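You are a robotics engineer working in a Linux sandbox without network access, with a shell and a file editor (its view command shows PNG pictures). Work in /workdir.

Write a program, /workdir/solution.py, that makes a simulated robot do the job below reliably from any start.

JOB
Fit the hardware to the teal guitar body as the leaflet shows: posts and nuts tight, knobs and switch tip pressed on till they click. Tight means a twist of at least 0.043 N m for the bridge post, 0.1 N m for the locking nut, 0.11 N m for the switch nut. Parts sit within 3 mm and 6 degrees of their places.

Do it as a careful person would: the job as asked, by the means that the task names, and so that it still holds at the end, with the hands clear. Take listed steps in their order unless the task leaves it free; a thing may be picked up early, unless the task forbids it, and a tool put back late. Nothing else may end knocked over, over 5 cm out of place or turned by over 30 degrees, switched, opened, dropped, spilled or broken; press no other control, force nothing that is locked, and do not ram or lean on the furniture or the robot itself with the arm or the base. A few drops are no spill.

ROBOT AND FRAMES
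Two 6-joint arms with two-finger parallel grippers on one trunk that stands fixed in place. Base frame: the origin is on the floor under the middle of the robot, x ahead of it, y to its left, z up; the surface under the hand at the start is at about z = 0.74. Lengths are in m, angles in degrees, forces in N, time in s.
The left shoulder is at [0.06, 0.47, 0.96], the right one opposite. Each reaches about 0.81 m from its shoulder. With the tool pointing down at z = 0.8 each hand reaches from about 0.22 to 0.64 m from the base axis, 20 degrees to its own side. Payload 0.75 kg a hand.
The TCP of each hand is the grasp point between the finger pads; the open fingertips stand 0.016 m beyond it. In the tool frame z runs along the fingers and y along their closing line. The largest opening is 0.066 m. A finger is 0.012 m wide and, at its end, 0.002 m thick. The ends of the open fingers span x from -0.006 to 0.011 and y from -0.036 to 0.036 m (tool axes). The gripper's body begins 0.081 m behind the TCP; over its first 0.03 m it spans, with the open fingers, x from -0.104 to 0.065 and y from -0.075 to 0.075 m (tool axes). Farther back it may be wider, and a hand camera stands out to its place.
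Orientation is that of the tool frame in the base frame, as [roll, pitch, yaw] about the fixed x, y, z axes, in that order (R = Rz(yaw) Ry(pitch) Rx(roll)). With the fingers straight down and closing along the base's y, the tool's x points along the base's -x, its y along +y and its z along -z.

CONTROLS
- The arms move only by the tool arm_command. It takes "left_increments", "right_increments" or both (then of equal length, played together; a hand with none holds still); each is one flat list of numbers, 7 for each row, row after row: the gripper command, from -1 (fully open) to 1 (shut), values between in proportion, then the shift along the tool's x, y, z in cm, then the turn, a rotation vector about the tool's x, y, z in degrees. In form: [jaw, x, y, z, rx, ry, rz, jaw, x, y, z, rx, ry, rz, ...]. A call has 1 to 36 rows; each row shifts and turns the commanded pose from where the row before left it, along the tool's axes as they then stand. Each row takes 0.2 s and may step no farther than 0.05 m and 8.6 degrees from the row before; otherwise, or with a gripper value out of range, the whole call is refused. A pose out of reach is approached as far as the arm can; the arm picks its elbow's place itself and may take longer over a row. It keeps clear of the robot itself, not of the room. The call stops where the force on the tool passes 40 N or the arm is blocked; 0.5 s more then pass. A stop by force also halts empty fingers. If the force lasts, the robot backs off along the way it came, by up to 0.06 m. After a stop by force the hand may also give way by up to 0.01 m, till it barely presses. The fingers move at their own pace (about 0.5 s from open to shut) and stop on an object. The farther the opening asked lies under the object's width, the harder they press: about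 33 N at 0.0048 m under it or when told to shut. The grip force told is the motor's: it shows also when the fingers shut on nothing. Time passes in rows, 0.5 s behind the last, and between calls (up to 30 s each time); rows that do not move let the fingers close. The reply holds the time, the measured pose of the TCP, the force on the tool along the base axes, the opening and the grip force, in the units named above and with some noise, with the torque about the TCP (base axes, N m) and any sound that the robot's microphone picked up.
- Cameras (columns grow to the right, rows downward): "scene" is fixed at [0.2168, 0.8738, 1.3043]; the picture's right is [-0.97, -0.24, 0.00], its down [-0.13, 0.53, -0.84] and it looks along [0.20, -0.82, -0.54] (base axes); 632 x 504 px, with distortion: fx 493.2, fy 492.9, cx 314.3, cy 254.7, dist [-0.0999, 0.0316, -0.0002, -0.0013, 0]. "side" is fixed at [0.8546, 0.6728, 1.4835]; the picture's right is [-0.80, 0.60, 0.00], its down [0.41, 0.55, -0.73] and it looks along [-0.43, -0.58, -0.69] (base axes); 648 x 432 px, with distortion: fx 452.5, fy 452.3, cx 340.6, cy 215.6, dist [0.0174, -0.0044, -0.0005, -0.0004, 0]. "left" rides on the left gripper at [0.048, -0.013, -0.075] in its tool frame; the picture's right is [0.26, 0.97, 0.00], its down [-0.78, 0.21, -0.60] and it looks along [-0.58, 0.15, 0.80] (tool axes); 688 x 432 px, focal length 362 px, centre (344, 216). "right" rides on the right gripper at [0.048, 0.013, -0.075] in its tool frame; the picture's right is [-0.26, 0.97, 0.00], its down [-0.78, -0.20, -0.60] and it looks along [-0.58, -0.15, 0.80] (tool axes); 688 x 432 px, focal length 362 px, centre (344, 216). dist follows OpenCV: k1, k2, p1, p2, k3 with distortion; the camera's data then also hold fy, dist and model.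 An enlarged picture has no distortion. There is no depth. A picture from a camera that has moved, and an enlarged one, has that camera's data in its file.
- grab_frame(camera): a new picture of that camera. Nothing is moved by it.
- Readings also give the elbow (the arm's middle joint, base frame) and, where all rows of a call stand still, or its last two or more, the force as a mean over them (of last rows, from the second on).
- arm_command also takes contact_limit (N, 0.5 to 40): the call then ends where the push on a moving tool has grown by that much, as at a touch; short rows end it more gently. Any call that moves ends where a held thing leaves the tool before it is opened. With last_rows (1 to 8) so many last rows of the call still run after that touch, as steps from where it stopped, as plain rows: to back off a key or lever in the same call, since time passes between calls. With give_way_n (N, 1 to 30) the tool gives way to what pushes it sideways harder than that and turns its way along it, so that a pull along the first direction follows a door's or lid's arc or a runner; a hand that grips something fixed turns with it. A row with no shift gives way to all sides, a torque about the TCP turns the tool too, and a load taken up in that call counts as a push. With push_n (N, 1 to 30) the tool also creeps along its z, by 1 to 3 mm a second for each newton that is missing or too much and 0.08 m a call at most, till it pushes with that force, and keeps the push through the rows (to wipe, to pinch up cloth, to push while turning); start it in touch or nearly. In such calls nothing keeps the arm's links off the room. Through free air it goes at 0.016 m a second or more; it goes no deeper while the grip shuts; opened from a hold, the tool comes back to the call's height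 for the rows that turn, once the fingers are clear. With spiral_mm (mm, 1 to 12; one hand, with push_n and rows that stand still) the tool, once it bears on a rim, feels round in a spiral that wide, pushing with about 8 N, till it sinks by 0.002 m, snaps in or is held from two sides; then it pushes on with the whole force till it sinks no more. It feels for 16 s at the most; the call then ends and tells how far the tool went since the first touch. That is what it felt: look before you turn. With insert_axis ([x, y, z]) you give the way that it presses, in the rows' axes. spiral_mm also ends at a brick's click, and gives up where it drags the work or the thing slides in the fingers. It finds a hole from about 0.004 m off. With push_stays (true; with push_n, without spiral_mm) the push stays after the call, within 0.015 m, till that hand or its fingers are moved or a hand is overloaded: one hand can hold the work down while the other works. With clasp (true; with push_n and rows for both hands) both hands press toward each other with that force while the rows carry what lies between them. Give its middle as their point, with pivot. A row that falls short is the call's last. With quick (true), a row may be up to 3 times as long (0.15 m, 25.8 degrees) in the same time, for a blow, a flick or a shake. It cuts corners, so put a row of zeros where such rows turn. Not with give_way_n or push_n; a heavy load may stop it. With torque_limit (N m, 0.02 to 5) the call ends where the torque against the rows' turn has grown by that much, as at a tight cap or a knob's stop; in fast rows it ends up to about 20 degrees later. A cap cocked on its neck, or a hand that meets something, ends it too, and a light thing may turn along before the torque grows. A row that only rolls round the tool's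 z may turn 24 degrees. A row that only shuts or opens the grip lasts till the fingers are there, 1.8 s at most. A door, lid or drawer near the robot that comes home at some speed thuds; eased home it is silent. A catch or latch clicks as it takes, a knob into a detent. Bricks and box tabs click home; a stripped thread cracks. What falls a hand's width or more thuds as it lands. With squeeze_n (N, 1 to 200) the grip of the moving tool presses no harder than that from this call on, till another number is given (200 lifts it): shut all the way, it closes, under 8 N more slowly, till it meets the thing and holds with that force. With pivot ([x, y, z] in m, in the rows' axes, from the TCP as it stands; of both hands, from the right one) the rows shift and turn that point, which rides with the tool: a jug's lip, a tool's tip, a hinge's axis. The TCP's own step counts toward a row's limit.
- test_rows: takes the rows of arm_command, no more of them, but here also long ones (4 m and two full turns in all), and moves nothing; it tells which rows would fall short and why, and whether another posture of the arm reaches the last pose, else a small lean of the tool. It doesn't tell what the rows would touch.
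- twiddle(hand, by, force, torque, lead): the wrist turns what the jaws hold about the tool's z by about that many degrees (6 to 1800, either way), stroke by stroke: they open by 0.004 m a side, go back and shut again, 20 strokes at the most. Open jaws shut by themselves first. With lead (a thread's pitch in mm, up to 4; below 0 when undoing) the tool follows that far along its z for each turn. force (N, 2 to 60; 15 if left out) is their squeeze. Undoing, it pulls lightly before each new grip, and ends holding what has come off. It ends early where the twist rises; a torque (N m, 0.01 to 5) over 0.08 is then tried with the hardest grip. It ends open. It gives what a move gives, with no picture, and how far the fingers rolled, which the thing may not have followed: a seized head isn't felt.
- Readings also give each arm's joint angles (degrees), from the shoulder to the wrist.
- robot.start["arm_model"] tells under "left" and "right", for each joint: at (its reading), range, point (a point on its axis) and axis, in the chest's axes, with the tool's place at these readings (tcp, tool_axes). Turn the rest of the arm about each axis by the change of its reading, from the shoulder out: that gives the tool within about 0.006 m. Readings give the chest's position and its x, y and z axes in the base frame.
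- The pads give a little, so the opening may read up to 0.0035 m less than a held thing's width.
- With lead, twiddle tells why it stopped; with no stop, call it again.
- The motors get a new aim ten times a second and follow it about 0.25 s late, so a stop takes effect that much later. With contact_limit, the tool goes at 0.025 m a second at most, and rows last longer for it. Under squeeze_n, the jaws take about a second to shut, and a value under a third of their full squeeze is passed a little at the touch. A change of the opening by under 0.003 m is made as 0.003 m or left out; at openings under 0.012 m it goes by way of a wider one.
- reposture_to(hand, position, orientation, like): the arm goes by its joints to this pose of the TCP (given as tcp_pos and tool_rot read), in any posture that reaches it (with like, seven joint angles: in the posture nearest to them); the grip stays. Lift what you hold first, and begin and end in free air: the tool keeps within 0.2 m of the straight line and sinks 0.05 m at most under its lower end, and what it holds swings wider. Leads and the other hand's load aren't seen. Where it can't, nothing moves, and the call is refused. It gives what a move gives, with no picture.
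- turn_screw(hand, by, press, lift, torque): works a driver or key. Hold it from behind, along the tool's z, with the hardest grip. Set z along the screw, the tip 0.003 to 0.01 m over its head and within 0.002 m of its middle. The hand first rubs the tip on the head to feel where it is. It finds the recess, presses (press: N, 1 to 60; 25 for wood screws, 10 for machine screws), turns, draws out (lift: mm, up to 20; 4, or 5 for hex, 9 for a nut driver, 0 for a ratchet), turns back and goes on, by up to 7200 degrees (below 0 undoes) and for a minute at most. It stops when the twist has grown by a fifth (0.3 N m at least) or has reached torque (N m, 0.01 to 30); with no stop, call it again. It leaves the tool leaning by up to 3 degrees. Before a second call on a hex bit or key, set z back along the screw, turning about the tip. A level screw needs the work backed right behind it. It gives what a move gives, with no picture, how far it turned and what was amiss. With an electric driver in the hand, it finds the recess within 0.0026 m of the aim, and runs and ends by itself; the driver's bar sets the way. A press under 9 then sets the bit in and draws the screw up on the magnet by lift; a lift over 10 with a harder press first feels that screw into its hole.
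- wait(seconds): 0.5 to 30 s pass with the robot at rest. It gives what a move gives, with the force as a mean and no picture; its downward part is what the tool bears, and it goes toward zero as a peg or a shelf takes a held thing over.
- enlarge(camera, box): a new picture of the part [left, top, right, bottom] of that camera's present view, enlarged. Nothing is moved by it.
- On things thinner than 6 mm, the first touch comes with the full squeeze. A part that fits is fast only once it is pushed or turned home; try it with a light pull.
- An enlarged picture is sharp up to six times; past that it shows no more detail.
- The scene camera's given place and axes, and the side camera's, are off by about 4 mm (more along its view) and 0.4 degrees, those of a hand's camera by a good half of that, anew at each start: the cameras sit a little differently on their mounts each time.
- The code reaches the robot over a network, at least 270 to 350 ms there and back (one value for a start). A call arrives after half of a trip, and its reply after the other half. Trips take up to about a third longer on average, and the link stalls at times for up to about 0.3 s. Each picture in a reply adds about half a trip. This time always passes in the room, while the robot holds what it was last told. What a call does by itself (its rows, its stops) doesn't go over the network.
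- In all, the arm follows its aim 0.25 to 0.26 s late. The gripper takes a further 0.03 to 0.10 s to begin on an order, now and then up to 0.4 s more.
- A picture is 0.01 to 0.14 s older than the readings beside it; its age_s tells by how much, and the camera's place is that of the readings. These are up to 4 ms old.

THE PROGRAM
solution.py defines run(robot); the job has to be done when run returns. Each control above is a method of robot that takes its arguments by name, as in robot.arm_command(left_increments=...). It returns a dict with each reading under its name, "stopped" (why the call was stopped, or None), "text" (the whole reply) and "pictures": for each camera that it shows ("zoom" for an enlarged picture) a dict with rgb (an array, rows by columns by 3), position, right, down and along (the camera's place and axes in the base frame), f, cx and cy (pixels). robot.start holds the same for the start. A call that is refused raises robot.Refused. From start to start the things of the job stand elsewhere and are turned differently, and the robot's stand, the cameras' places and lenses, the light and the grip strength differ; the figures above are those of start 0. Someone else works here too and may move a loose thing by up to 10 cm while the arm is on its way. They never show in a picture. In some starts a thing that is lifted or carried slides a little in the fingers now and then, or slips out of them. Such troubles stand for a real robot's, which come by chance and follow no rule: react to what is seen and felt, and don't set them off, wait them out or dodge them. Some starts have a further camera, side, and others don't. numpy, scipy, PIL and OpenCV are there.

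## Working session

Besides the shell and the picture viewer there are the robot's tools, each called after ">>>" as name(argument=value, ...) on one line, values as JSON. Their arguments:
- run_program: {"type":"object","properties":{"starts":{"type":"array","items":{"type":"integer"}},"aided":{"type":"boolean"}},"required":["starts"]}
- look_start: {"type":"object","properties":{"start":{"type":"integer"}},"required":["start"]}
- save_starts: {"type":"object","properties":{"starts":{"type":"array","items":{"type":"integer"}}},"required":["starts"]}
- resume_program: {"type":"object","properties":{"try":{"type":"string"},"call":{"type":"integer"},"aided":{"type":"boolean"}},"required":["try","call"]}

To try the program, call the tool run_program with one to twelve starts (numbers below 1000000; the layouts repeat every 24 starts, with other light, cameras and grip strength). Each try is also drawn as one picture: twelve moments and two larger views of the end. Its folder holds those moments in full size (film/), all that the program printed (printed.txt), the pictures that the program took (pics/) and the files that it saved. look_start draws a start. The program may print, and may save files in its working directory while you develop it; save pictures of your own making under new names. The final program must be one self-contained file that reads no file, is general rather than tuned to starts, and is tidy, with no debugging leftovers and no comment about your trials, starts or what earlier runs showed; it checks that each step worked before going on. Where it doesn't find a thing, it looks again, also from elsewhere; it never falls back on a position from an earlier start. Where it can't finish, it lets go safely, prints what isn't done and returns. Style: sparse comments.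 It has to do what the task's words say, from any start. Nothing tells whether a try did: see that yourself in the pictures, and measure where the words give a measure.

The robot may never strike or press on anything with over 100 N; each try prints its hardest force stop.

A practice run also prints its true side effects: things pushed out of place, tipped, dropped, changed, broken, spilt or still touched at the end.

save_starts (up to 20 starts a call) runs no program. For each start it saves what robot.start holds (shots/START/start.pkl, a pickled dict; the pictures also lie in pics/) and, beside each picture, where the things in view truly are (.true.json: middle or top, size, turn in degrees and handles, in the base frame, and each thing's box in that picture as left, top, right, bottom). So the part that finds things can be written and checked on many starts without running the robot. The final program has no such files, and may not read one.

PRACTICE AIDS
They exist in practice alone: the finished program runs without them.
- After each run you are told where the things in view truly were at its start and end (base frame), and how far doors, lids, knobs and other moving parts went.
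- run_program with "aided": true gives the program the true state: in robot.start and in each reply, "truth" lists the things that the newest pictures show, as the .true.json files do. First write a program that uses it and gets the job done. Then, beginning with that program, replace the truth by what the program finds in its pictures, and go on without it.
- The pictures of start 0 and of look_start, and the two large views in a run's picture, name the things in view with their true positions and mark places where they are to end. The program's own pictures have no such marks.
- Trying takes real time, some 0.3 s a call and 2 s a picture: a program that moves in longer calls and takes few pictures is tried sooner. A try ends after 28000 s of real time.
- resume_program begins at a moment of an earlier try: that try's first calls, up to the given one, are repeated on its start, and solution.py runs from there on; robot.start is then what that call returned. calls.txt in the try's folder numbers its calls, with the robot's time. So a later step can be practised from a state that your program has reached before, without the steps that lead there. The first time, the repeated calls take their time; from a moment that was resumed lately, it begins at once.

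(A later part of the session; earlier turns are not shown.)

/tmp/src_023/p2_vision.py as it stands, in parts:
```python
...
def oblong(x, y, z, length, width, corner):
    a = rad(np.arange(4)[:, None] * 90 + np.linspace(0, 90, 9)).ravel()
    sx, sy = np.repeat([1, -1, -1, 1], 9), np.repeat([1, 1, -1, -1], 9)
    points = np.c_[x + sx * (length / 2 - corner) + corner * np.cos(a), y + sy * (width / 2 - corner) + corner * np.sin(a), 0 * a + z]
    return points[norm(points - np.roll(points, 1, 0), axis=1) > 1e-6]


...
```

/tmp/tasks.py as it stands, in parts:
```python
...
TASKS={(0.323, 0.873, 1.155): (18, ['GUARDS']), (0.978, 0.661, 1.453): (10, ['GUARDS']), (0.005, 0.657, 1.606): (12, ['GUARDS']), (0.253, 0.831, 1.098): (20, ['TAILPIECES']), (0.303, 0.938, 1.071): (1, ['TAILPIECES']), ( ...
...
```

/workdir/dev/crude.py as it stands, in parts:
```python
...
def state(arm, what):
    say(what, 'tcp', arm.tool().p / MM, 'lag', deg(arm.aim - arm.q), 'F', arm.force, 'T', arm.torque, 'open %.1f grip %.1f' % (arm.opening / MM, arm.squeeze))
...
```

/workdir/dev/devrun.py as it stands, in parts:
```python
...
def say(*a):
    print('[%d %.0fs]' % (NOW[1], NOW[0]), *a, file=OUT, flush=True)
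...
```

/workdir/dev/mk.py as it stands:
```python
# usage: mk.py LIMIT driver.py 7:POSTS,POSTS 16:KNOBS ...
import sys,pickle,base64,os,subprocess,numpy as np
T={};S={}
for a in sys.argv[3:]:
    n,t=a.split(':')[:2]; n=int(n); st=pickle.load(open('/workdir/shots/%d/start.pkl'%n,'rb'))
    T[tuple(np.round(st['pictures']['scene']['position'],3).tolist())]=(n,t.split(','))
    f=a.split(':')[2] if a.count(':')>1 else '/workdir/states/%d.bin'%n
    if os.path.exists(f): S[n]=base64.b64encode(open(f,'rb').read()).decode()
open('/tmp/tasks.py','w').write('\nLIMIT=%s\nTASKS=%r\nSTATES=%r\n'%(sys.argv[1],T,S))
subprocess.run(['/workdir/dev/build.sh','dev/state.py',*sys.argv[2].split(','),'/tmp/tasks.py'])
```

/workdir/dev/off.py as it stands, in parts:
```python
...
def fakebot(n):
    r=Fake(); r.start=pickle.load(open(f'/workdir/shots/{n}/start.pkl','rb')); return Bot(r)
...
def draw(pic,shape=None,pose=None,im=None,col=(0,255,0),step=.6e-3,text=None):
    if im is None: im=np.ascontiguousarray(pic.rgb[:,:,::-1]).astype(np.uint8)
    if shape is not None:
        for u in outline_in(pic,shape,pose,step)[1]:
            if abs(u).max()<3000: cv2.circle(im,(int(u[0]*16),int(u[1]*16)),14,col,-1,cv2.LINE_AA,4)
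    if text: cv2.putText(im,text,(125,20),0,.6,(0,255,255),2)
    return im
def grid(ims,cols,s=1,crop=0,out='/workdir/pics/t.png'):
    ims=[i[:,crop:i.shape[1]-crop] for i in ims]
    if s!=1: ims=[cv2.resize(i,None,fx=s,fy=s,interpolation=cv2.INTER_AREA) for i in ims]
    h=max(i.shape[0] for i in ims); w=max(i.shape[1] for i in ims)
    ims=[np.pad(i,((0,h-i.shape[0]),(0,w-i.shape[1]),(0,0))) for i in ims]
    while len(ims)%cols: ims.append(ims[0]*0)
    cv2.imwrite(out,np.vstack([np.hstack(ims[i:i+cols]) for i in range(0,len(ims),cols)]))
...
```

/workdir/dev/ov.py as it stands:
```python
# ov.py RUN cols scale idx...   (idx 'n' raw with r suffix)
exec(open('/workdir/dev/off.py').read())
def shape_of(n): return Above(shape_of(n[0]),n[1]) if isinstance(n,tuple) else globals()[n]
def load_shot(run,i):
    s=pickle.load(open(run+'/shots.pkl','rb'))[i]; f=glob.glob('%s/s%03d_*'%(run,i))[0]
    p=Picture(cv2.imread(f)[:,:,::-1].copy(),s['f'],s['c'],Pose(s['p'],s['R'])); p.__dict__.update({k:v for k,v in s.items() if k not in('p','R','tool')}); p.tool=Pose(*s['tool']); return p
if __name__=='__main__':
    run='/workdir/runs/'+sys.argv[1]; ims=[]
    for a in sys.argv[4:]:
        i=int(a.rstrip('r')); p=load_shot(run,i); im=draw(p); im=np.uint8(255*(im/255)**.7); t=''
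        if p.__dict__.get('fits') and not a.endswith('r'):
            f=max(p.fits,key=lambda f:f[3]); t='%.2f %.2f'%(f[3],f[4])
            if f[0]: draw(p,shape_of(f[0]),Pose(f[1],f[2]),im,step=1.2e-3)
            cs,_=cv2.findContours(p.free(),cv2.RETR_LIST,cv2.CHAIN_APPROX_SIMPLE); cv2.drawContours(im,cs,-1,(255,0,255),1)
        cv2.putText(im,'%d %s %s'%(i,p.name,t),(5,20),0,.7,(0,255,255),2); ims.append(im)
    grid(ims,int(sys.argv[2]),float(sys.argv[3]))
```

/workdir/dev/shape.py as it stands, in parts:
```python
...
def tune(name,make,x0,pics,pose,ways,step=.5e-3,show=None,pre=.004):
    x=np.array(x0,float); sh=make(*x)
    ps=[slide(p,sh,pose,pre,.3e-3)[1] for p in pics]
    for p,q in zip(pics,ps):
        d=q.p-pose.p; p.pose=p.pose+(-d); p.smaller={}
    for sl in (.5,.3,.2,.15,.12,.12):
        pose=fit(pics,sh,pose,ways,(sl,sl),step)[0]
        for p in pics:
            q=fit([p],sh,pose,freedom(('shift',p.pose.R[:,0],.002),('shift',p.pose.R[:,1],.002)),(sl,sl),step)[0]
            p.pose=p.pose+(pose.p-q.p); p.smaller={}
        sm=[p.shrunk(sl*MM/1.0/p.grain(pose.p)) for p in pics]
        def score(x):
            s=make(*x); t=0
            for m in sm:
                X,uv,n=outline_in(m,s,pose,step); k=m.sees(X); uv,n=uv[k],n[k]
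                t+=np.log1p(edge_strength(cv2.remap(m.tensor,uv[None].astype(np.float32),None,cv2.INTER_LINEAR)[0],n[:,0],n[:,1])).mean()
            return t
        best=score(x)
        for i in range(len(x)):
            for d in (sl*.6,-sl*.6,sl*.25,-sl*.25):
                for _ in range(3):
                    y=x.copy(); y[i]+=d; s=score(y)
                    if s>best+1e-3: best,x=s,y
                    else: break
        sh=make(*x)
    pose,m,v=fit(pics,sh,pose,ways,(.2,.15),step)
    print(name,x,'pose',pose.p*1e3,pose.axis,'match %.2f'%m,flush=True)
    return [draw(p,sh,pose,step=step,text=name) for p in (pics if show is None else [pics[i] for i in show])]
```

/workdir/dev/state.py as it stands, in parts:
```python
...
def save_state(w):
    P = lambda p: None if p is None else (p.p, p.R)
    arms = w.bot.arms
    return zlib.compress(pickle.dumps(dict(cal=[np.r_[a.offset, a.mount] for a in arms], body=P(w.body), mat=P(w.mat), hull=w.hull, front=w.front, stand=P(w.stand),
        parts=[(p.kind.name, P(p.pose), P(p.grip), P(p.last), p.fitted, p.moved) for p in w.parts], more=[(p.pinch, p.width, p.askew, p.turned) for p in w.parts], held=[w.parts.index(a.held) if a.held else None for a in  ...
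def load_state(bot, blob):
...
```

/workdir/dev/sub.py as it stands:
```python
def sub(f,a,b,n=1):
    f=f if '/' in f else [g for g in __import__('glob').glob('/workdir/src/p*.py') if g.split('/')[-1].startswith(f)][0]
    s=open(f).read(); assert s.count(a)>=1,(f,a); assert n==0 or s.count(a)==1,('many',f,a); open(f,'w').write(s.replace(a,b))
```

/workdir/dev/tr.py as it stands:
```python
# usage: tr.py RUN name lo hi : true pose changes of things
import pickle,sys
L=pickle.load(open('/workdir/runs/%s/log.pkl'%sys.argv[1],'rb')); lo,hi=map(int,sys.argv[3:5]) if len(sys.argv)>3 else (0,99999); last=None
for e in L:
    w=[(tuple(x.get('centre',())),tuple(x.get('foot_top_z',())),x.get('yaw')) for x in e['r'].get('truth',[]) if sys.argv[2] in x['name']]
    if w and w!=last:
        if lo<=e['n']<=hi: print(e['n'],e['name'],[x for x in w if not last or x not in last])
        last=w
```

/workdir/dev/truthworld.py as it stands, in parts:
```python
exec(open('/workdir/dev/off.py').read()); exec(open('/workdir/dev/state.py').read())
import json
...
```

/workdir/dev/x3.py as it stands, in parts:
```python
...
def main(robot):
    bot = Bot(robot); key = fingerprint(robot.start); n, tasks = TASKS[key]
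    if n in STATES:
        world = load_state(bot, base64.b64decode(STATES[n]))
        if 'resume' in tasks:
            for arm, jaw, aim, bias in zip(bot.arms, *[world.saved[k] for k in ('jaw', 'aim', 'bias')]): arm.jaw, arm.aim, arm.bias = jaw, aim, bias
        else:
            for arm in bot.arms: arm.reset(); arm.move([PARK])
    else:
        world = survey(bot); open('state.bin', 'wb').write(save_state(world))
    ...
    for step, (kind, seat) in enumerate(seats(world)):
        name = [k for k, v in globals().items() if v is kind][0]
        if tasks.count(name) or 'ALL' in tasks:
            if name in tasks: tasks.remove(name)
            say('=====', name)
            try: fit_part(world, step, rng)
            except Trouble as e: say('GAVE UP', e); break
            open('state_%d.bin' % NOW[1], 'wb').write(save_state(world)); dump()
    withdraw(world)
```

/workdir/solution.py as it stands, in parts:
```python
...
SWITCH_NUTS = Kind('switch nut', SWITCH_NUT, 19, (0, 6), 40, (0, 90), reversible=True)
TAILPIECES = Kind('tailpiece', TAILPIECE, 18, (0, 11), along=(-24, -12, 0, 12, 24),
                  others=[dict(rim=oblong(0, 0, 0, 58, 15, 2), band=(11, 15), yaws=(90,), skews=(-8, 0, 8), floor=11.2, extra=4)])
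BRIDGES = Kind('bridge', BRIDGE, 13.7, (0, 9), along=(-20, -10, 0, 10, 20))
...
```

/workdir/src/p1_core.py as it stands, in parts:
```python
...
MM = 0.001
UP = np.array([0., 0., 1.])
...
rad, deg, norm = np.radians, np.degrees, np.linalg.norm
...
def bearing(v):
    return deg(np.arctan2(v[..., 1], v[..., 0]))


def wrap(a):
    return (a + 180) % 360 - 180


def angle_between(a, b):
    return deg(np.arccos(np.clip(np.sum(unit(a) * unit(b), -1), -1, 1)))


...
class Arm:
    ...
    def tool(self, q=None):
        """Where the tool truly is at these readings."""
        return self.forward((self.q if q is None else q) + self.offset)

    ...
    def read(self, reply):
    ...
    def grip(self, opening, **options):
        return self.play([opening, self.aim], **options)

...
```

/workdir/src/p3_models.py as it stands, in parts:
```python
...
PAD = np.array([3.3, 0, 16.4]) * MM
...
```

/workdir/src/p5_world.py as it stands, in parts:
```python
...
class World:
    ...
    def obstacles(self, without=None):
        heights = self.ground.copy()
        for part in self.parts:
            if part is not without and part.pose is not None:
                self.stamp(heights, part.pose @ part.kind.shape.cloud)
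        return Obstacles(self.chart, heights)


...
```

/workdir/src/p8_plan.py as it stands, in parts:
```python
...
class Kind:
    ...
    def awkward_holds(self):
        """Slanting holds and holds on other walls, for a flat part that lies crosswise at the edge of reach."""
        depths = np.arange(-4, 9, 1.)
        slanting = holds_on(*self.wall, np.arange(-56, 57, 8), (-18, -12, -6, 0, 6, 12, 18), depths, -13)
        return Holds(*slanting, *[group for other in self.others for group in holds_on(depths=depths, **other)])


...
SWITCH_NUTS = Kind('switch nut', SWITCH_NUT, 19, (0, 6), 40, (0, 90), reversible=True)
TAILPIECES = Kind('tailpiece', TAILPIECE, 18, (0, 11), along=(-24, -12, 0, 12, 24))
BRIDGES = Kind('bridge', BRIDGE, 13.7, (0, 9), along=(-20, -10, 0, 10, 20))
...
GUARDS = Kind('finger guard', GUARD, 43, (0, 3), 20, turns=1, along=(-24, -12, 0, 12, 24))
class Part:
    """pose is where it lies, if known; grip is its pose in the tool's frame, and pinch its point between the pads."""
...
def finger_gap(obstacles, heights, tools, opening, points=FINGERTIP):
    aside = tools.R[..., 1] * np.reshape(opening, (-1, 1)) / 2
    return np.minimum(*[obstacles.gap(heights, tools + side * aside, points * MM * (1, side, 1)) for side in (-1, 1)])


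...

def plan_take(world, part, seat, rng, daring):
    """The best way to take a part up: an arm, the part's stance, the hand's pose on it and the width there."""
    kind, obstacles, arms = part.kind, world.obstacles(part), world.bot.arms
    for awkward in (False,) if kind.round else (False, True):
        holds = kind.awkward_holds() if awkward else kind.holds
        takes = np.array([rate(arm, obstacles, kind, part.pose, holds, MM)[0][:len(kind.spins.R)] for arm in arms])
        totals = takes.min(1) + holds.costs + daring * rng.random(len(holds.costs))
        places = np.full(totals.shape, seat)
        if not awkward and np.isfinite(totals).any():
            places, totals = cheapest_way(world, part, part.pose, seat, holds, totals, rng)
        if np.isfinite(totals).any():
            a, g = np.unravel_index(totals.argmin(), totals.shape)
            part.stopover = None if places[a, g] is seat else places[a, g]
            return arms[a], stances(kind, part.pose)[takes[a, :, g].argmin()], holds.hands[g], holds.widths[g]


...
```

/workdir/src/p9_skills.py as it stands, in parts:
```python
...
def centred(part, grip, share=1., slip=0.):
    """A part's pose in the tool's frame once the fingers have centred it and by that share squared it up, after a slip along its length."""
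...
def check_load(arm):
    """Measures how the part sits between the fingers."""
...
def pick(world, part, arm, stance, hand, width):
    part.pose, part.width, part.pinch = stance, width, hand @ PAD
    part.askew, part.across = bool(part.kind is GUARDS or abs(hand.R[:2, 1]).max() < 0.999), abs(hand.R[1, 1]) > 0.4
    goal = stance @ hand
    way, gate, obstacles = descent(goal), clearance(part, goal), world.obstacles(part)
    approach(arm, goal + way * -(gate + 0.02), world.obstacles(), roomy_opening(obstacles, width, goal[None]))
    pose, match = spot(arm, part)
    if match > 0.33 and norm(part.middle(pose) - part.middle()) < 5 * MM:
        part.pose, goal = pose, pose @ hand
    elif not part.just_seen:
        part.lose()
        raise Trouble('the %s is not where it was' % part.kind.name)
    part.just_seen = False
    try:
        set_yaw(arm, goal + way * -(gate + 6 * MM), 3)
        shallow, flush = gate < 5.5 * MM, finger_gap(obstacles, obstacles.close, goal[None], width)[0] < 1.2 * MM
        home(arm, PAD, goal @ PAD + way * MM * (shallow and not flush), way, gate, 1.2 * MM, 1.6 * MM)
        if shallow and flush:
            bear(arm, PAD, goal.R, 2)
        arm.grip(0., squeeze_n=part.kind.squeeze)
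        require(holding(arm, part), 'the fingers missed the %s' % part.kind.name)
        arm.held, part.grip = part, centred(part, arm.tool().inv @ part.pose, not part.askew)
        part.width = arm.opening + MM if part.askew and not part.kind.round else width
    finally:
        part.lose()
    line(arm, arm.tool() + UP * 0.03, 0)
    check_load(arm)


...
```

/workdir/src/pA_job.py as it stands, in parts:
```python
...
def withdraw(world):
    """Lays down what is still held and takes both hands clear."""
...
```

```bash
cd /workdir; cat > /tmp/e.py <<'E'
exec(open('/workdir/dev/sub.py').read())
sub('p8',"np.arange(-56, 57, 8)","np.arange(-48, 49, 8)")
sub('p8',"""TAILPIECE, 18, (0, 11), along=(-24, -12, 0, 12, 24))""","""TAILPIECE, 18, (0, 11), along=(-24, -12, 0, 12, 24),
                  others=[dict(rim=oblong(0, 0, 0, 58, 15, 2), band=(11, 15), yaws=(90,), skews=(-8, 0, 8), floor=11.2, extra=4)])""")
sub('p9',"""        shallow, flush = gate < 5.5 * MM, finger_gap(obstacles, obstacles.close, goal[None], width)[0] < 1.2 * MM
""","""        gaps = [finger_gap(o, o.close, goal[None], opening)[0] for o, opening in ((obstacles, width), (world.obstacles(), width + 6 * MM))]
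        shallow, flush = gate < 5.5 * MM, min(gaps) < 1.2 * MM
""")
sub('dev/state.py',"(p.pinch, p.width, p.askew, p.turned)","(p.pinch, p.width, p.askew, p.turned)")
E
python /tmp/e.py
cat > /tmp/t.py <<'E'
# replay check_load on stored pictures
exec(open('/workdir/dev/ov.py').read().split("if __name__")[0])
def replay(run,i,kind,hand,width,askew,n):
    p=load_shot('/workdir/runs/'+run,i); b=fakebot(n); arm=getattr(b,p.side)
    part=Part(kind); part.pinch=hand@PAD; part.askew=askew; part.across=True; part.width=p.opening+MM; arm.opening=p.opening
    part.grip=centred(part,hand.inv,not askew); arm.held=part; arm.look=lambda *a,**k:p
    t=time.time(); m=check_load(arm); print(run,i,'match %.2f'%m,(part.grip.p-PAD)/MM,part.grip.axis,'pinch',part.pinch/MM,'%.1fs'%(time.time()-t))
    return draw(p,kind.shape,p.tool@part.grip,step=1.2e-3)
def nearest(kind,pos,tilt,yaw):
    h=kind.awkward_holds().hands; e=norm(h.p/MM-pos,axis=1)+abs(angle_between(h.axis,UP)-tilt)+abs(wrap(bearing(h.R[:,:,0])-yaw))/3; print(e.min()); return h[e.argmin()]
ims=[replay('028_start1',1,TAILPIECES,nearest(TAILPIECES,(12.4,2.9,15.7),142.5,-147),0,True,1),
 replay('028_start12',1,GUARDS,nearest(GUARDS,(-5.7,-.9,11.9),135,-163),0,True,12),
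 replay('028_start18',1,GUARDS,nearest(GUARDS,(9.7,-3.8,9.6),142.1,151.6),0,True,18)]
import re
l=[x for x in open('/workdir/runs/028_start10/out.txt') if 'plan_take' in x][0]; print(l)
m=re.findall(r'P\[([^\]]*)\] tilt (\S+) yaw ([-\d.]+)',l)[1]
ims.append(replay('028_start10',1,GUARDS,nearest(GUARDS,np.array(m[0].split(),float),float(m[1]),float(m[2])),0,True,10))
grid(ims,2,.8)
E
OMP_NUM_THREADS=1 python /tmp/t.py; python dev/tr.py 028_start12 "finger guard" 255 280
```

```text
0.5039505564762208
028_start1 1 match 0.62 [-1.11 -0.05  2.68] [ 0.61  0.   -0.79] pinch [ 2.59 -0.02  5.17] 0.2s
0.35659348286005316
028_start12 1 match 0.86 [-17.78  -2.27  15.02] [-0.7   0.01 -0.71] pinch [-25.27   2.69   0.33] 0.3s
0.4401118192925387
028_start18 1 match 0.85 [-6.46 -1.45 -6.2 ] [ 0.6   0.11 -0.79] pinch [-6.84  2.24  1.5 ] 0.4s
[206 341s]   plan_take 0s (right, P[ 694.4 -325.1  753.1] tilt 0.0 yaw -100.8, P[ 6.1 -0.  14.1] tilt 142.5 yaw -25.0, 0.05136) finger guard

0.38795007777511686
028_start10 1 match 0.66 [-7.88  0.51  5.69] [-0.62 -0.03 -0.78] pinch [11.57  0.36  1.95] 0.7s
262 arm_command [((0.711, -0.322, 0.756), (0.754, 0.758), -33.0)]
263 arm_command [((0.711, -0.322, 0.785), (0.783, 0.788), -33.0)]
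265 arm_command [((0.435, -0.331, 0.778), (0.776, 0.78), -95.0)]
266 reposture_to [((0.435, -0.331, 0.777), (0.775, 0.78), -95.0)]
268 arm_command [((0.446, -0.322, 0.755), (0.753, 0.758), -95.0)]
269 arm_command [((0.445, -0.324, 0.752), (0.75, 0.755), -94.0)]
270 arm_command [((0.445, -0.325, 0.75), (0.746, 0.755), -94.0)]
271 arm_command [((0.445, -0.326, 0.749), (0.743, 0.756), -94.0)]
272 arm_command [((0.445, -0.325, 0.749), (0.743, 0.756), -94.0)]
273 arm_command [((0.446, -0.325, 0.749), (0.743, 0.756), -94.0)]
275 arm_command [((0.445, -0.325, 0.747), (0.737, 0.757), -94.0)]
```

View /workdir/pics/t.png

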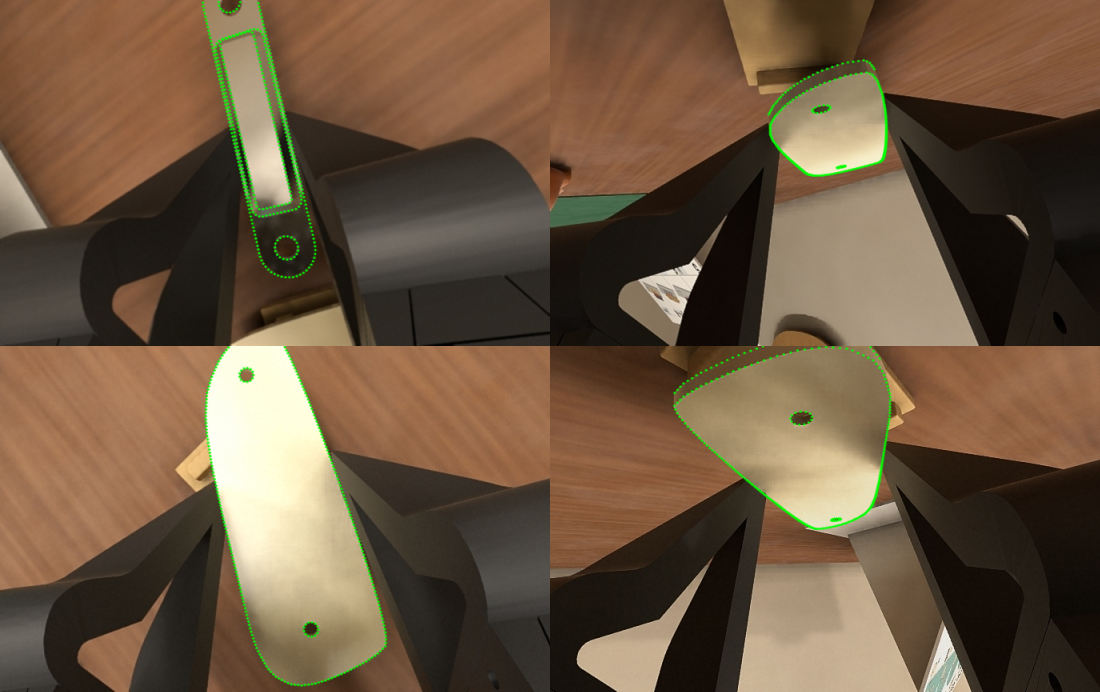

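```bash
cd /workdir; cat > /tmp/e.py <<'E'
exec(open('/workdir/dev/sub.py').read())
sub('dev/x3.py',"n, tasks = TASKS[key]","n, tasks = TASKS.get(key, (-1, ['ALL']))")
sub('dev/x3.py',"    withdraw(world)\n","    withdraw(world)\n    import resource; r = resource.getrusage(resource.RUSAGE_SELF); say('USAGE', r.ru_maxrss // 1024, 'MB', round(r.ru_utime + r.ru_stime), 's')\n")
E
python /tmp/e.py; python dev/mk.py 6000 dev/x3.py 18:ALL; (OMP_NUM_THREADS=1 timeout 550 python dev/dry.py 18 | tail -5); grep "TROUBLE\|GAVE\|Error\|USAGE" /tmp/dry18/out.txt | tail; tail -2 /tmp/dry18/out.txt;  python dev/mk.py 5200 dev/x3.py; free -m; df -h /workdir | tail -1
```

```text
2422 solution.py
[1131 2146s] USAGE 340 MB 101 s
[1131 2146s] travel 4s  right q[  5. -10.  95.  -0.  85.   0.] open 23.4 sq 0
[1131 2146s] USAGE 340 MB 101 s
2422 solution.py
               total        used        free      shared  buff/cache   available
Mem:            3984         360        3491          13         373        3624
Swap:              0           0           0
/dev/vda        252G  4.2G   77G   6% /
```

>>> run_program(starts=[24,25,26,27,29,30,32,36,44], aided=true)

```text
start 24: the program ran to its end; ended at 2060 s after 1112 calls; force stops 0; side effects: none; picture: runs/029_start24/film.png
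truly, at the start (base frame, m): covered pickup middle [0.384, -0.225, 0.753], turned 88.0 degrees; pickup ring middle [0.5, -0.275, 0.744], turned -92.0 degrees; brass spacer middle [0.413, 0.316, 0.754], turned 58.0 degrees; covered pickup middle [0.347, -0.441, 0.753], turned -135.0 degrees; pickup ring middle [0.362, -0.298, 0.744], turned 79.0 degrees; brass spacer middle [0.761, 0.301, 0.744], turned -143.0 degrees; bridge middle [0.536, -0.444, 0.746], turned -96.0 degrees; tailpiece middle [0.436, -0.369, 0.747], turned -93.0 degrees; switch washer middle [0.485, 0.314, 0.759], turned -90.0 degrees; finger guard middle [0.6, -0.34, 0.755], turned -82.0 degrees; bridge post middle [0.389, 0.379, 0.758], turned 133.0 degrees; locking nut middle [0.507, 0.423, 0.756], turned -113.0 degrees; bridge post middle [0.328, 0.289, 0.748], turned 159.0 degrees; locking nut middle [0.606, 0.386, 0.756], turned 37.0 degrees; control knob middle [0.434, 0.398, 0.757], turned 112.0 degrees; control knob middle [0.688, 0.354, 0.747], turned -90.0 degrees
truly, at the end (base frame, m): covered pickup middle [0.384, -0.225, 0.753], turned 88.0 degrees; pickup ring middle [0.5, -0.275, 0.744], turned -92.0 degrees; brass spacer middle [0.53, 0.121, 0.794], turned 15.0 degrees; covered pickup middle [0.347, -0.441, 0.753], turned -135.0 degrees; pickup ring middle [0.362, -0.298, 0.744], turned 79.0 degrees; brass spacer middle [0.827, 0.29, 0.744], turned 10.0 degrees; bridge middle [0.536, -0.444, 0.746], turned -96.0 degrees; tailpiece middle [0.436, -0.369, 0.747], turned -93.0 degrees; switch washer middle [0.486, 0.314, 0.759], turned -90.0 degrees; finger guard middle [0.6, -0.34, 0.755], turned -82.0 degrees; bridge post middle [0.526, 0.077, 0.796], turned -155.0 degrees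; locking nut middle [0.507, 0.423, 0.756], turned -113.0 degrees; bridge post middle [0.452, 0.077, 0.796], turned -59.0 degrees; locking nut middle [0.606, 0.386, 0.756], turned 37.0 degrees; control knob middle [0.434, 0.398, 0.757], turned 112.0 degrees; control knob middle [0.688, 0.354, 0.747], turned -90.0 degrees
the fingers missed the spacer; trying again
the spacer is nowhere to be seen; trying again
there is no way to take the spacer; trying again
there is no way to take the spacer; trying again
there is no way to take the spacer; trying again
there is no way to take the spacer; trying again
there is no way to take the spacer; trying again
the spacer is nowhere to be seen; trying again
there is no way to take the spacer; trying again
there is no way to take the spacer; trying again
there is no way to take the spacer; trying again
there is no way to take the spacer; trying again
there is no way to take the spacer; trying again
there is no way to take the spacer; trying again

start 25: the program ran to its end; ended at 5202 s after 2725 calls; force stops 0; side effects: none; picture: runs/029_start25/film.png
truly, at the start (base frame, m): covered pickup middle [0.586, -0.436, 0.753], turned 69.0 degrees; pickup ring middle [0.375, -0.236, 0.744], turned -85.0 degrees; brass spacer middle [0.628, 0.314, 0.754], turned 114.0 degrees; covered pickup middle [0.427, -0.448, 0.753], turned 53.0 degrees; pickup ring middle [0.504, -0.35, 0.744], turned -84.0 degrees; brass spacer middle [0.398, 0.466, 0.744], turned -18.0 degrees; bridge middle [0.361, -0.338, 0.746], turned -170.0 degrees; tailpiece middle [0.698, -0.287, 0.747], turned 34.0 degrees; switch washer middle [0.485, 0.314, 0.759], turned -90.0 degrees; finger guard middle [0.606, -0.274, 0.755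], turned -105.0 degrees; bridge post middle [0.662, 0.266, 0.748], turned 143.0 degrees; locking nut middle [0.513, 0.431, 0.756], turned 149.0 degrees; bridge post middle [0.528, 0.394, 0.758], turned 176.0 degrees; locking nut middle [0.586, 0.37, 0.756], turned 130.0 degrees; control knob middle [0.402, 0.421, 0.757], turned -90.0 degrees; control knob middle [0.304, 0.308, 0.747], turned -74.0 degrees
truly, at the end (base frame, m): covered pickup middle [0.488, 0.029, 0.791], turned 89.0 degrees; pickup ring middle [0.487, -0.071, 0.794], turned 89.0 degrees; brass spacer middle [0.531, 0.118, 0.794], turned 117.0 degrees; covered pickup middle [0.486, -0.07, 0.791], turned 89.0 degrees; pickup ring middle [0.488, 0.028, 0.794], turned -91.0 degrees; brass spacer middle [0.449, 0.119, 0.794], turned -158.0 degrees; bridge middle [0.489, 0.074, 0.803], turned -91.0 degrees; tailpiece middle [0.49, 0.118, 0.805], turned -92.0 degrees; switch washer middle [0.562, -0.135, 0.791], turned 150.0 degrees; finger guard middle [0.412, -0.034, 0.799], turned -91.0 degrees; bridge post middle [0.452, 0.075, 0.796], turned -77.0 degrees; locking nut middle [0.449, 0.119, 0.815], turned -122.0 degrees; bridge post middle [0.526, 0.074, 0.796], turned -168.0 degrees; locking nut middle [0.531, 0.118, 0.815], turned -63.0 degrees; control knob middle [0.402, 0.421, 0.757], turned -90.0 degrees; control knob middle [0.304, 0.308, 0.747], turned -74.0 degrees
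the place does not show where it should be; trying again
the arm was stopped on its way; trying again
the pickup ring has shifted in the fingers; trying again
the pickup ring is not where it was; trying again
the arm was stopped on its way; trying again
the switch nut is nowhere to be seen; trying again
the fingers missed the switch nut; trying again
there is no way to take the switch nut; trying again
the switch nut is nowhere to be seen; trying again
the switch nut is nowhere to be seen; trying again
the switch nut is nowhere to be seen; trying again

start 26: the program ran to its end; ended at 5205 s after 2593 calls; force stops 0; side effects: none; picture: runs/029_start26/film.png
truly, at the start (base frame, m): covered pickup middle [0.376, -0.269, 0.753], turned 95.0 degrees; pickup ring middle [0.492, -0.255, 0.744], turned -19.0 degrees; brass spacer middle [0.703, 0.215, 0.744], turned -37.0 degrees; covered pickup middle [0.391, -0.339, 0.753], turned -101.0 degrees; pickup ring middle [0.423, -0.466, 0.744], turned 131.0 degrees; brass spacer middle [0.637, 0.275, 0.747], turned -152.0 degrees; bridge middle [0.385, -0.39, 0.746], turned -90.0 degrees; tailpiece middle [0.537, -0.382, 0.747], turned 148.0 degrees; switch washer middle [0.485, 0.314, 0.759], turned -90.0 degrees; finger guard middle [0.625, -0.277, 0.755], turned -101.0 degrees; bridge post middle [0.618, 0.433, 0.758], turned -118.0 degrees; locking nut middle [0.47, 0.354, 0.756], turned 73.0 degrees; bridge post middle [0.684, 0.367, 0.748], turned 18.0 degrees; locking nut middle [0.31, 0.178, 0.746], turned 112.0 degrees; control knob middle [0.503, 0.404, 0.757], turned 129.0 degrees; control knob middle [0.345, 0.435, 0.757], turned -108.0 degrees
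truly, at the end (base frame, m): covered pickup middle [0.488, 0.03, 0.791], turned -90.0 degrees; pickup ring middle [0.488, -0.069, 0.794], turned -90.0 degrees; brass spacer middle [0.53, 0.121, 0.794], turned -78.0 degrees; covered pickup middle [0.489, -0.068, 0.791], turned 90.0 degrees; pickup ring middle [0.488, 0.03, 0.794], turned -89.0 degrees; brass spacer middle [0.448, 0.12, 0.794], turned 94.0 degrees; bridge middle [0.488, 0.077, 0.803], turned 90.0 degrees; tailpiece middle [0.489, 0.122, 0.805], turned -90.0 degrees; switch washer middle [0.406, 0.038, 0.796], turned -81.0 degrees; finger guard middle [0.414, -0.033, 0.799], turned -90.0 degrees; bridge post middle [0.526, 0.077, 0.796], turned -149.0 degrees; locking nut middle [0.53, 0.121, 0.815], turned -136.0 degrees; bridge post middle [0.452, 0.077, 0.796], turned -60.0 degrees; locking nut middle [0.448, 0.121, 0.815], turned -94.0 degrees; control knob middle [0.503, 0.404, 0.757], turned 129.0 degrees; control knob middle [0.345, 0.435, 0.757], turned -108.0 degrees
the place does not show where it should be; trying again
the hand did not get there; trying again
the arm was stopped on its way; trying again
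the switch washer is nowhere to be seen; trying again
the switch washer is nowhere to be seen; trying again
the switch washer is nowhere to be seen; trying again
there is no way to take the switch washer; trying again
there is no way to take the switch washer; trying again
the switch washer is nowhere to be seen; trying again
there is no way to take the switch washer; trying again

start 27: the program ran to its end; ended at 2717 s after 1493 calls; force stops 0; side effects: none; picture: runs/029_start27/film.png
truly, at the start (base frame, m): covered pickup middle [0.365, -0.476, 0.753], turned 139.0 degrees; pickup ring middle [0.555, -0.412, 0.744], turned -177.0 degrees; brass spacer middle [0.596, 0.273, 0.747], turned 3.0 degrees; covered pickup middle [0.461, -0.466, 0.753], turned 88.0 degrees; pickup ring middle [0.479, -0.294, 0.744], turned 69.0 degrees; brass spacer middle [0.391, 0.419, 0.754], turned 174.0 degrees; bridge middle [0.422, -0.388, 0.746], turned -59.0 degrees; tailpiece middle [0.327, -0.317, 0.747], turned -2.0 degrees; switch washer middle [0.485, 0.314, 0.759], turned -90.0 degrees; finger guard middle [0.703, -0.308, 0.755], turned -122.0 degrees; bridge post middle [0.558, 0.374, 0.758], turned 138.0 degrees; locking nut middle [0.723, 0.293, 0.746], turned -165.0 degrees; bridge post middle [0.649, 0.44, 0.748], turned 47.0 degrees; locking nut middle [0.585, 0.419, 0.756], turned 60.0 degrees; control knob middle [0.312, 0.279, 0.747], turned -79.0 degrees; control knob middle [0.305, 0.402, 0.747], turned -29.0 degrees
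truly, at the end (base frame, m): covered pickup middle [0.489, -0.068, 0.791], turned -90.0 degrees; pickup ring middle [0.491, 0.031, 0.794], turned -90.0 degrees; brass spacer middle [0.449, 0.12, 0.794], turned 178.0 degrees; covered pickup middle [0.491, 0.03, 0.791], turned -90.0 degrees; pickup ring middle [0.489, -0.068, 0.794], turned 90.0 degrees; brass spacer middle [0.531, 0.12, 0.794], turned -116.0 degrees; bridge middle [0.491, 0.075, 0.803], turned 90.0 degrees; tailpiece middle [0.491, 0.12, 0.805], turned 89.0 degrees; switch washer middle [0.565, -0.133, 0.791], turned 150.0 degrees; finger guard middle [0.414, -0.033, 0.799], turned -90.0 degrees; bridge post middle [0.527, 0.076, 0.796], turned -149.0 degrees; locking nut middle [0.531, 0.12, 0.815], turned -70.0 degrees; bridge post middle [0.453, 0.076, 0.796], turned -62.0 degrees; locking nut middle [0.449, 0.12, 0.815], turned -164.0 degrees; control knob middle [0.372, 0.113, 0.799], turned -97.0 degrees; control knob middle [0.392, 0.065, 0.799], turned -59.0 degrees
the place does not show where it should be; trying again

start 29: the program ran to its end; ended at 5203 s after 2850 calls; force stops 0; side effects: none; picture: runs/029_start29/film.png
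truly, at the start (base frame, m): covered pickup middle [0.378, -0.355, 0.753], turned -163.0 degrees; pickup ring middle [0.509, -0.303, 0.744], turned -78.0 degrees; brass spacer middle [0.447, 0.414, 0.744], turned -71.0 degrees; covered pickup middle [0.538, -0.478, 0.753], turned -26.0 degrees; pickup ring middle [0.506, -0.392, 0.744], turned -94.0 degrees; brass spacer middle [0.559, 0.338, 0.754], turned 119.0 degrees; bridge middle [0.404, -0.505, 0.746], turned 3.0 degrees; tailpiece middle [0.692, -0.43, 0.747], turned 29.0 degrees; switch washer middle [0.485, 0.264, 0.759], turned -90.0 degrees; finger guard middle [0.616, -0.372, 0.755], turned -90.0 degrees; bridge post middle [0.603, 0.368, 0.758], turned 164.0 degrees; locking nut middle [0.705, 0.257, 0.746], turned -58.0 degrees; bridge post middle [0.558, 0.404, 0.758], turned -117.0 degrees; locking nut middle [0.749, 0.281, 0.746], turned 11.0 degrees; control knob middle [0.335, 0.413, 0.753], turned -178.0 degrees; control knob middle [0.299, 0.325, 0.747], turned -173.0 degrees
truly, at the end (base frame, m): covered pickup middle [0.489, -0.02, 0.791], turned -90.0 degrees; pickup ring middle [0.488, -0.119, 0.794], turned -90.0 degrees; brass spacer middle [0.449, 0.071, 0.794], turned -29.0 degrees; covered pickup middle [0.489, -0.118, 0.791], turned 90.0 degrees; pickup ring middle [0.488, -0.021, 0.794], turned 90.0 degrees; brass spacer middle [0.531, 0.07, 0.794], turned 100.0 degrees; bridge middle [0.49, 0.026, 0.803], turned 90.0 degrees; tailpiece middle [0.489, 0.07, 0.805], turned -91.0 degrees; switch washer middle [0.565, -0.183, 0.791], turned -103.0 degrees; finger guard middle [0.414, -0.083, 0.799], turned -90.0 degrees; bridge post middle [0.453, 0.026, 0.796], turned -164.0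 degrees; locking nut middle [0.449, 0.07, 0.815], turned 69.0 degrees; bridge post middle [0.527, 0.026, 0.796], turned 166.0 degrees; locking nut middle [0.531, 0.07, 0.815], turned 49.0 degrees; control knob middle [0.336, 0.413, 0.753], turned -177.0 degrees; control knob middle [0.372, 0.064, 0.799], turned 161.0 degrees
the place does not show where it should be; trying again
the place does not show where it should be; trying again
the knob is nowhere to be seen; trying again
the knob is nowhere to be seen; trying again
the knob is nowhere to be seen; trying again
the knob is nowhere to be seen; trying again
the knob is nowhere to be seen; trying again
the knob is nowhere to be seen; trying again
the knob is nowhere to be seen; trying again
the knob is nowhere to be seen; trying again

start 30: the program ran to its end; ended at 2821 s after 1488 calls; force stops 0; side effects: none; picture: runs/029_start30/film.png
truly, at the start (base frame, m): covered pickup middle [0.336, -0.331, 0.753], turned -42.0 degrees; pickup ring middle [0.693, -0.462, 0.744], turned 8.0 degrees; brass spacer middle [0.312, 0.16, 0.744], turned -69.0 degrees; covered pickup middle [0.453, -0.293, 0.753], turned 13.0 degrees; pickup ring middle [0.503, -0.392, 0.744], turned -82.0 degrees; brass spacer middle [0.314, 0.325, 0.744], turned -102.0 degrees; bridge middle [0.35, -0.435, 0.746], turned 44.0 degrees; tailpiece middle [0.35, -0.535, 0.747], turned -70.0 degrees; switch washer middle [0.485, 0.264, 0.759], turned -90.0 degrees; finger guard middle [0.603, -0.402, 0.755], turned -76.0 degrees; bridge post middle [0.57, 0.339, 0.758], turned -113.0 degrees; locking nut middle [0.446, 0.225, 0.746], turned 115.0 degrees; bridge post middle [0.675, 0.282, 0.748], turned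 -97.0 degrees; locking nut middle [0.313, 0.413, 0.746], turned 170.0 degrees; control knob middle [0.53, 0.328, 0.757], turned 23.0 degrees; control knob middle [0.638, 0.293, 0.753], turned -89.0 degrees
truly, at the end (base frame, m): covered pickup middle [0.336, -0.331, 0.753], turned -42.0 degrees; pickup ring middle [0.693, -0.462, 0.744], turned 8.0 degrees; brass spacer middle [0.531, 0.072, 0.794], turned -120.0 degrees; covered pickup middle [0.499, -0.282, 0.753], turned 71.0 degrees; pickup ring middle [0.503, -0.392, 0.744], turned -82.0 degrees; brass spacer middle [0.449, 0.071, 0.794], turned -46.0 degrees; bridge middle [0.35, -0.435, 0.746], turned 44.0 degrees; tailpiece middle [0.438, -0.239, 0.75], turned 82.0 degrees; switch washer middle [0.485, 0.264, 0.759], turned -90.0 degrees; finger guard middle [0.603, -0.402, 0.755], turned -76.0 degrees; bridge post middle [0.527, 0.027, 0.796], turned 104.0 degrees; locking nut middle [0.446, 0.225, 0.746], turned 115.0 degrees; bridge post middle [0.453, 0.028, 0.796], turned -151.0 degrees; locking nut middle [0.313, 0.413, 0.746], turned 170.0 degrees; control knob middle [0.53, 0.328, 0.757], turned 23.0 degrees; control knob middle [0.671, 0.24, 0.747], turned -88.0 degrees
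the arm was stopped on its way; trying again
the tailpiece is nowhere to be seen; trying again
the tailpiece is nowhere to be seen; trying again
the tailpiece is nowhere to be seen; trying again
the fingers missed the tailpiece; trying again
the fingers missed the tailpiece; trying again
there is no way to take the tailpiece; trying again
the fingers missed the tailpiece; trying again
the tailpiece is nowhere to be seen; trying again
there is no way to take the tailpiece; trying again
the tailpiece is nowhere to be seen; trying again
the tailpiece is nowhere to be seen; trying again

start 32: the program ran to its end; ended at 900 s after 550 calls; force stops 0; side effects: none; picture: runs/029_start32/film.png
truly, at the start (base frame, m): covered pickup middle [0.276, -0.338, 0.753], turned -7.0 degrees; pickup ring middle [0.424, -0.295, 0.744], turned -93.0 degrees; brass spacer middle [0.701, 0.301, 0.744], turned -163.0 degrees; covered pickup middle [0.312, -0.514, 0.753], turned -46.0 degrees; pickup ring middle [0.681, -0.318, 0.744], turned -5.0 degrees; brass spacer middle [0.444, 0.411, 0.747], turned 0.0 degrees; bridge middle [0.357, -0.38, 0.746], turned -149.0 degrees; tailpiece middle [0.449, -0.451, 0.747], turned -89.0 degrees; switch washer middle [0.435, 0.264, 0.759], turned -90.0 degrees; finger guard middle [0.562, -0.334, 0.755], turned -80.0 degrees; bridge post middle [0.364, 0.225, 0.748], turned 2.0 degrees; locking nut middle [0.393, 0.266, 0.756], turned -1.0 degrees; bridge post middle [0.275, 0.3, 0.748], turned 0.0 degrees; locking nut middle [0.609, 0.361, 0.746], turned 140.0 degrees; control knob middle [0.392, 0.336, 0.757], turned 134.0 degrees; control knob middle [0.257, 0.373, 0.747], turned -75.0 degrees
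truly, at the end (base frame, m): covered pickup middle [0.276, -0.338, 0.753], turned -7.0 degrees; pickup ring middle [0.424, -0.295, 0.744], turned -93.0 degrees; brass spacer middle [0.701, 0.301, 0.744], turned -163.0 degrees; covered pickup middle [0.312, -0.514, 0.753], turned -46.0 degrees; pickup ring middle [0.681, -0.318, 0.744], turned -5.0 degrees; brass spacer middle [0.444, 0.411, 0.747], turned 0.0 degrees; bridge middle [0.357, -0.38, 0.746], turned -149.0 degrees; tailpiece middle [0.449, -0.451, 0.747], turned -89.0 degrees; switch washer middle [0.435, 0.264, 0.759], turned -90.0 degrees; finger guard middle [0.562, -0.334, 0.755], turned -80.0 degrees; bridge post middle [0.364, 0.225, 0.748], turned 2.0 degrees; locking nut middle [0.393, 0.266, 0.756], turned -1.0 degrees; bridge post middle [0.449, 0.037, 0.801], turned 46.0 degrees; locking nut middle [0.609, 0.361, 0.746], turned 140.0 degrees; control knob middle [0.392, 0.336, 0.757], turned 134.0 degrees; control knob middle [0.257, 0.373, 0.747], turned -75.0 degrees
the bridge post did not catch; trying again
the bridge post did not catch; trying again
the bridge post did not catch; trying again
the bridge post did not catch; trying again
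the bridge post did not catch; trying again
the bridge post did not catch; trying again
the bridge post did not catch; trying again
the bridge post did not catch; trying again
the bridge post did not catch; trying again
the bridge post did not catch; trying again
the bridge post did not catch; trying again
the bridge post did not catch; trying again

start 36: the program ran to its end; ended at 3228 s after 1591 calls; force stops 0; side effects: none; picture: runs/029_start36/film.png
truly, at the start (base frame, m): covered pickup middle [0.354, -0.245, 0.753], turned -76.0 degrees; pickup ring middle [0.571, -0.296, 0.744], turned -29.0 degrees; brass spacer middle [0.712, 0.363, 0.744], turned 58.0 degrees; covered pickup middle [0.347, -0.318, 0.753], turned -69.0 degrees; pickup ring middle [0.362, -0.481, 0.744], turned 73.0 degrees; brass spacer middle [0.582, 0.383, 0.754], turned -166.0 degrees; bridge middle [0.362, -0.394, 0.746], turned 56.0 degrees; tailpiece middle [0.491, -0.404, 0.747], turned 54.0 degrees; switch washer middle [0.485, 0.314, 0.759], turned -90.0 degrees; finger guard middle [0.686, -0.306, 0.755], turned -51.0 degrees; bridge post middle [0.611, 0.327, 0.758], turned 105.0 degrees; locking nut middle [0.362, 0.275, 0.746], turned -135.0 degrees; bridge post middle [0.491, 0.4, 0.758], turned 163.0 degrees; locking nut middle [0.61, 0.275, 0.746], turned -82.0 degrees; control knob middle [0.381, 0.375, 0.757], turned 12.0 degrees; control knob middle [0.302, 0.413, 0.747], turned 131.0 degrees
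truly, at the end (base frame, m): covered pickup middle [0.489, 0.03, 0.791], turned 90.0 degrees; pickup ring middle [0.571, -0.296, 0.744], turned -29.0 degrees; brass spacer middle [0.448, 0.12, 0.794], turned 70.0 degrees; covered pickup middle [0.489, -0.069, 0.791], turned 90.0 degrees; pickup ring middle [0.44, -0.374, 0.744], turned 71.0 degrees; brass spacer middle [0.53, 0.12, 0.794], turned -136.0 degrees; bridge middle [0.489, 0.076, 0.803], turned -90.0 degrees; tailpiece middle [0.49, 0.119, 0.805], turned -91.0 degrees; switch washer middle [0.485, 0.314, 0.759], turned -90.0 degrees; finger guard middle [0.686, -0.306, 0.755], turned -51.0 degrees; bridge post middle [0.527, 0.075, 0.796], turned 106.0 degrees; locking nut middle [0.449, 0.119, 0.815], turned -65.0 degrees; bridge post middle [0.453, 0.075, 0.796], turned -56.0 degrees; locking nut middle [0.531, 0.119, 0.815], turned 68.0 degrees; control knob middle [0.381, 0.375, 0.757], turned 12.0 degrees; control knob middle [0.302, 0.413, 0.747], turned 131.0 degrees
the bridge post is not where it was; trying again
the fingers missed the pickup ring; trying again

start 44: the program ran to its end; ended at 2123 s after 1044 calls; force stops 0; side effects: none; picture: runs/029_start44/film.png
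truly, at the start (base frame, m): covered pickup middle [0.435, -0.35, 0.753], turned 65.0 degrees; pickup ring middle [0.482, -0.442, 0.744], turned 104.0 degrees; brass spacer middle [0.322, 0.282, 0.744], turned -128.0 degrees; covered pickup middle [0.466, -0.554, 0.753], turned -32.0 degrees; pickup ring middle [0.639, -0.525, 0.744], turned -82.0 degrees; brass spacer middle [0.392, 0.243, 0.754], turned 100.0 degrees; bridge middle [0.374, -0.468, 0.746], turned -7.0 degrees; tailpiece middle [0.78, -0.405, 0.747], turned -172.0 degrees; switch washer middle [0.485, 0.214, 0.759], turned -90.0 degrees; finger guard middle [0.667, -0.421, 0.755], turned -81.0 degrees; bridge post middle [0.396, 0.32, 0.758], turned -75.0 degrees; locking nut middle [0.518, 0.304, 0.756], turned 5.0 degrees; bridge post middle [0.408, 0.284, 0.758], turned -133.0 degrees; locking nut middle [0.342, 0.33, 0.756], turned -17.0 degrees; control knob middle [0.409, 0.176, 0.753], turned -51.0 degrees; control knob middle [0.638, 0.299, 0.753], turned -26.0 degrees
truly, at the end (base frame, m): covered pickup middle [0.435, -0.35, 0.753], turned 65.0 degrees; pickup ring middle [0.482, -0.442, 0.744], turned 104.0 degrees; brass spacer middle [0.448, 0.019, 0.794], turned 151.0 degrees; covered pickup middle [0.466, -0.554, 0.753], turned -32.0 degrees; pickup ring middle [0.639, -0.525, 0.744], turned -82.0 degrees; brass spacer middle [0.531, 0.02, 0.794], turned 151.0 degrees; bridge middle [0.374, -0.468, 0.746], turned -7.0 degrees; tailpiece middle [0.475, 0.029, 0.799], turned 37.0 degrees; switch washer middle [0.485, 0.214, 0.759], turned -90.0 degrees; finger guard middle [0.667, -0.421, 0.755], turned -81.0 degrees; bridge post middle [0.526, -0.024, 0.796], turned -106.0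 degrees; locking nut middle [0.518, 0.304, 0.756], turned 5.0 degrees; bridge post middle [0.452, -0.024, 0.796], turned -61.0 degrees; locking nut middle [0.342, 0.33, 0.756], turned -17.0 degrees; control knob middle [0.409, 0.176, 0.753], turned -51.0 degrees; control knob middle [0.691, 0.278, 0.747], turned -9.0 degrees
the tailpiece is not where it was; trying again
the fingers missed the tailpiece; trying again
the fingers missed the tailpiece; trying again
the fingers missed the tailpiece; trying again
the fingers missed the tailpiece; trying again
the arm was stopped on its way; trying again
there is no way to take the tailpiece; trying again
the fingers missed the tailpiece; trying again
there is no way to take the tailpiece; trying again
there is no way to take the tailpiece; trying again
the tailpiece is nowhere to be seen; trying again
the tailpiece is nowhere to be seen; trying again
```

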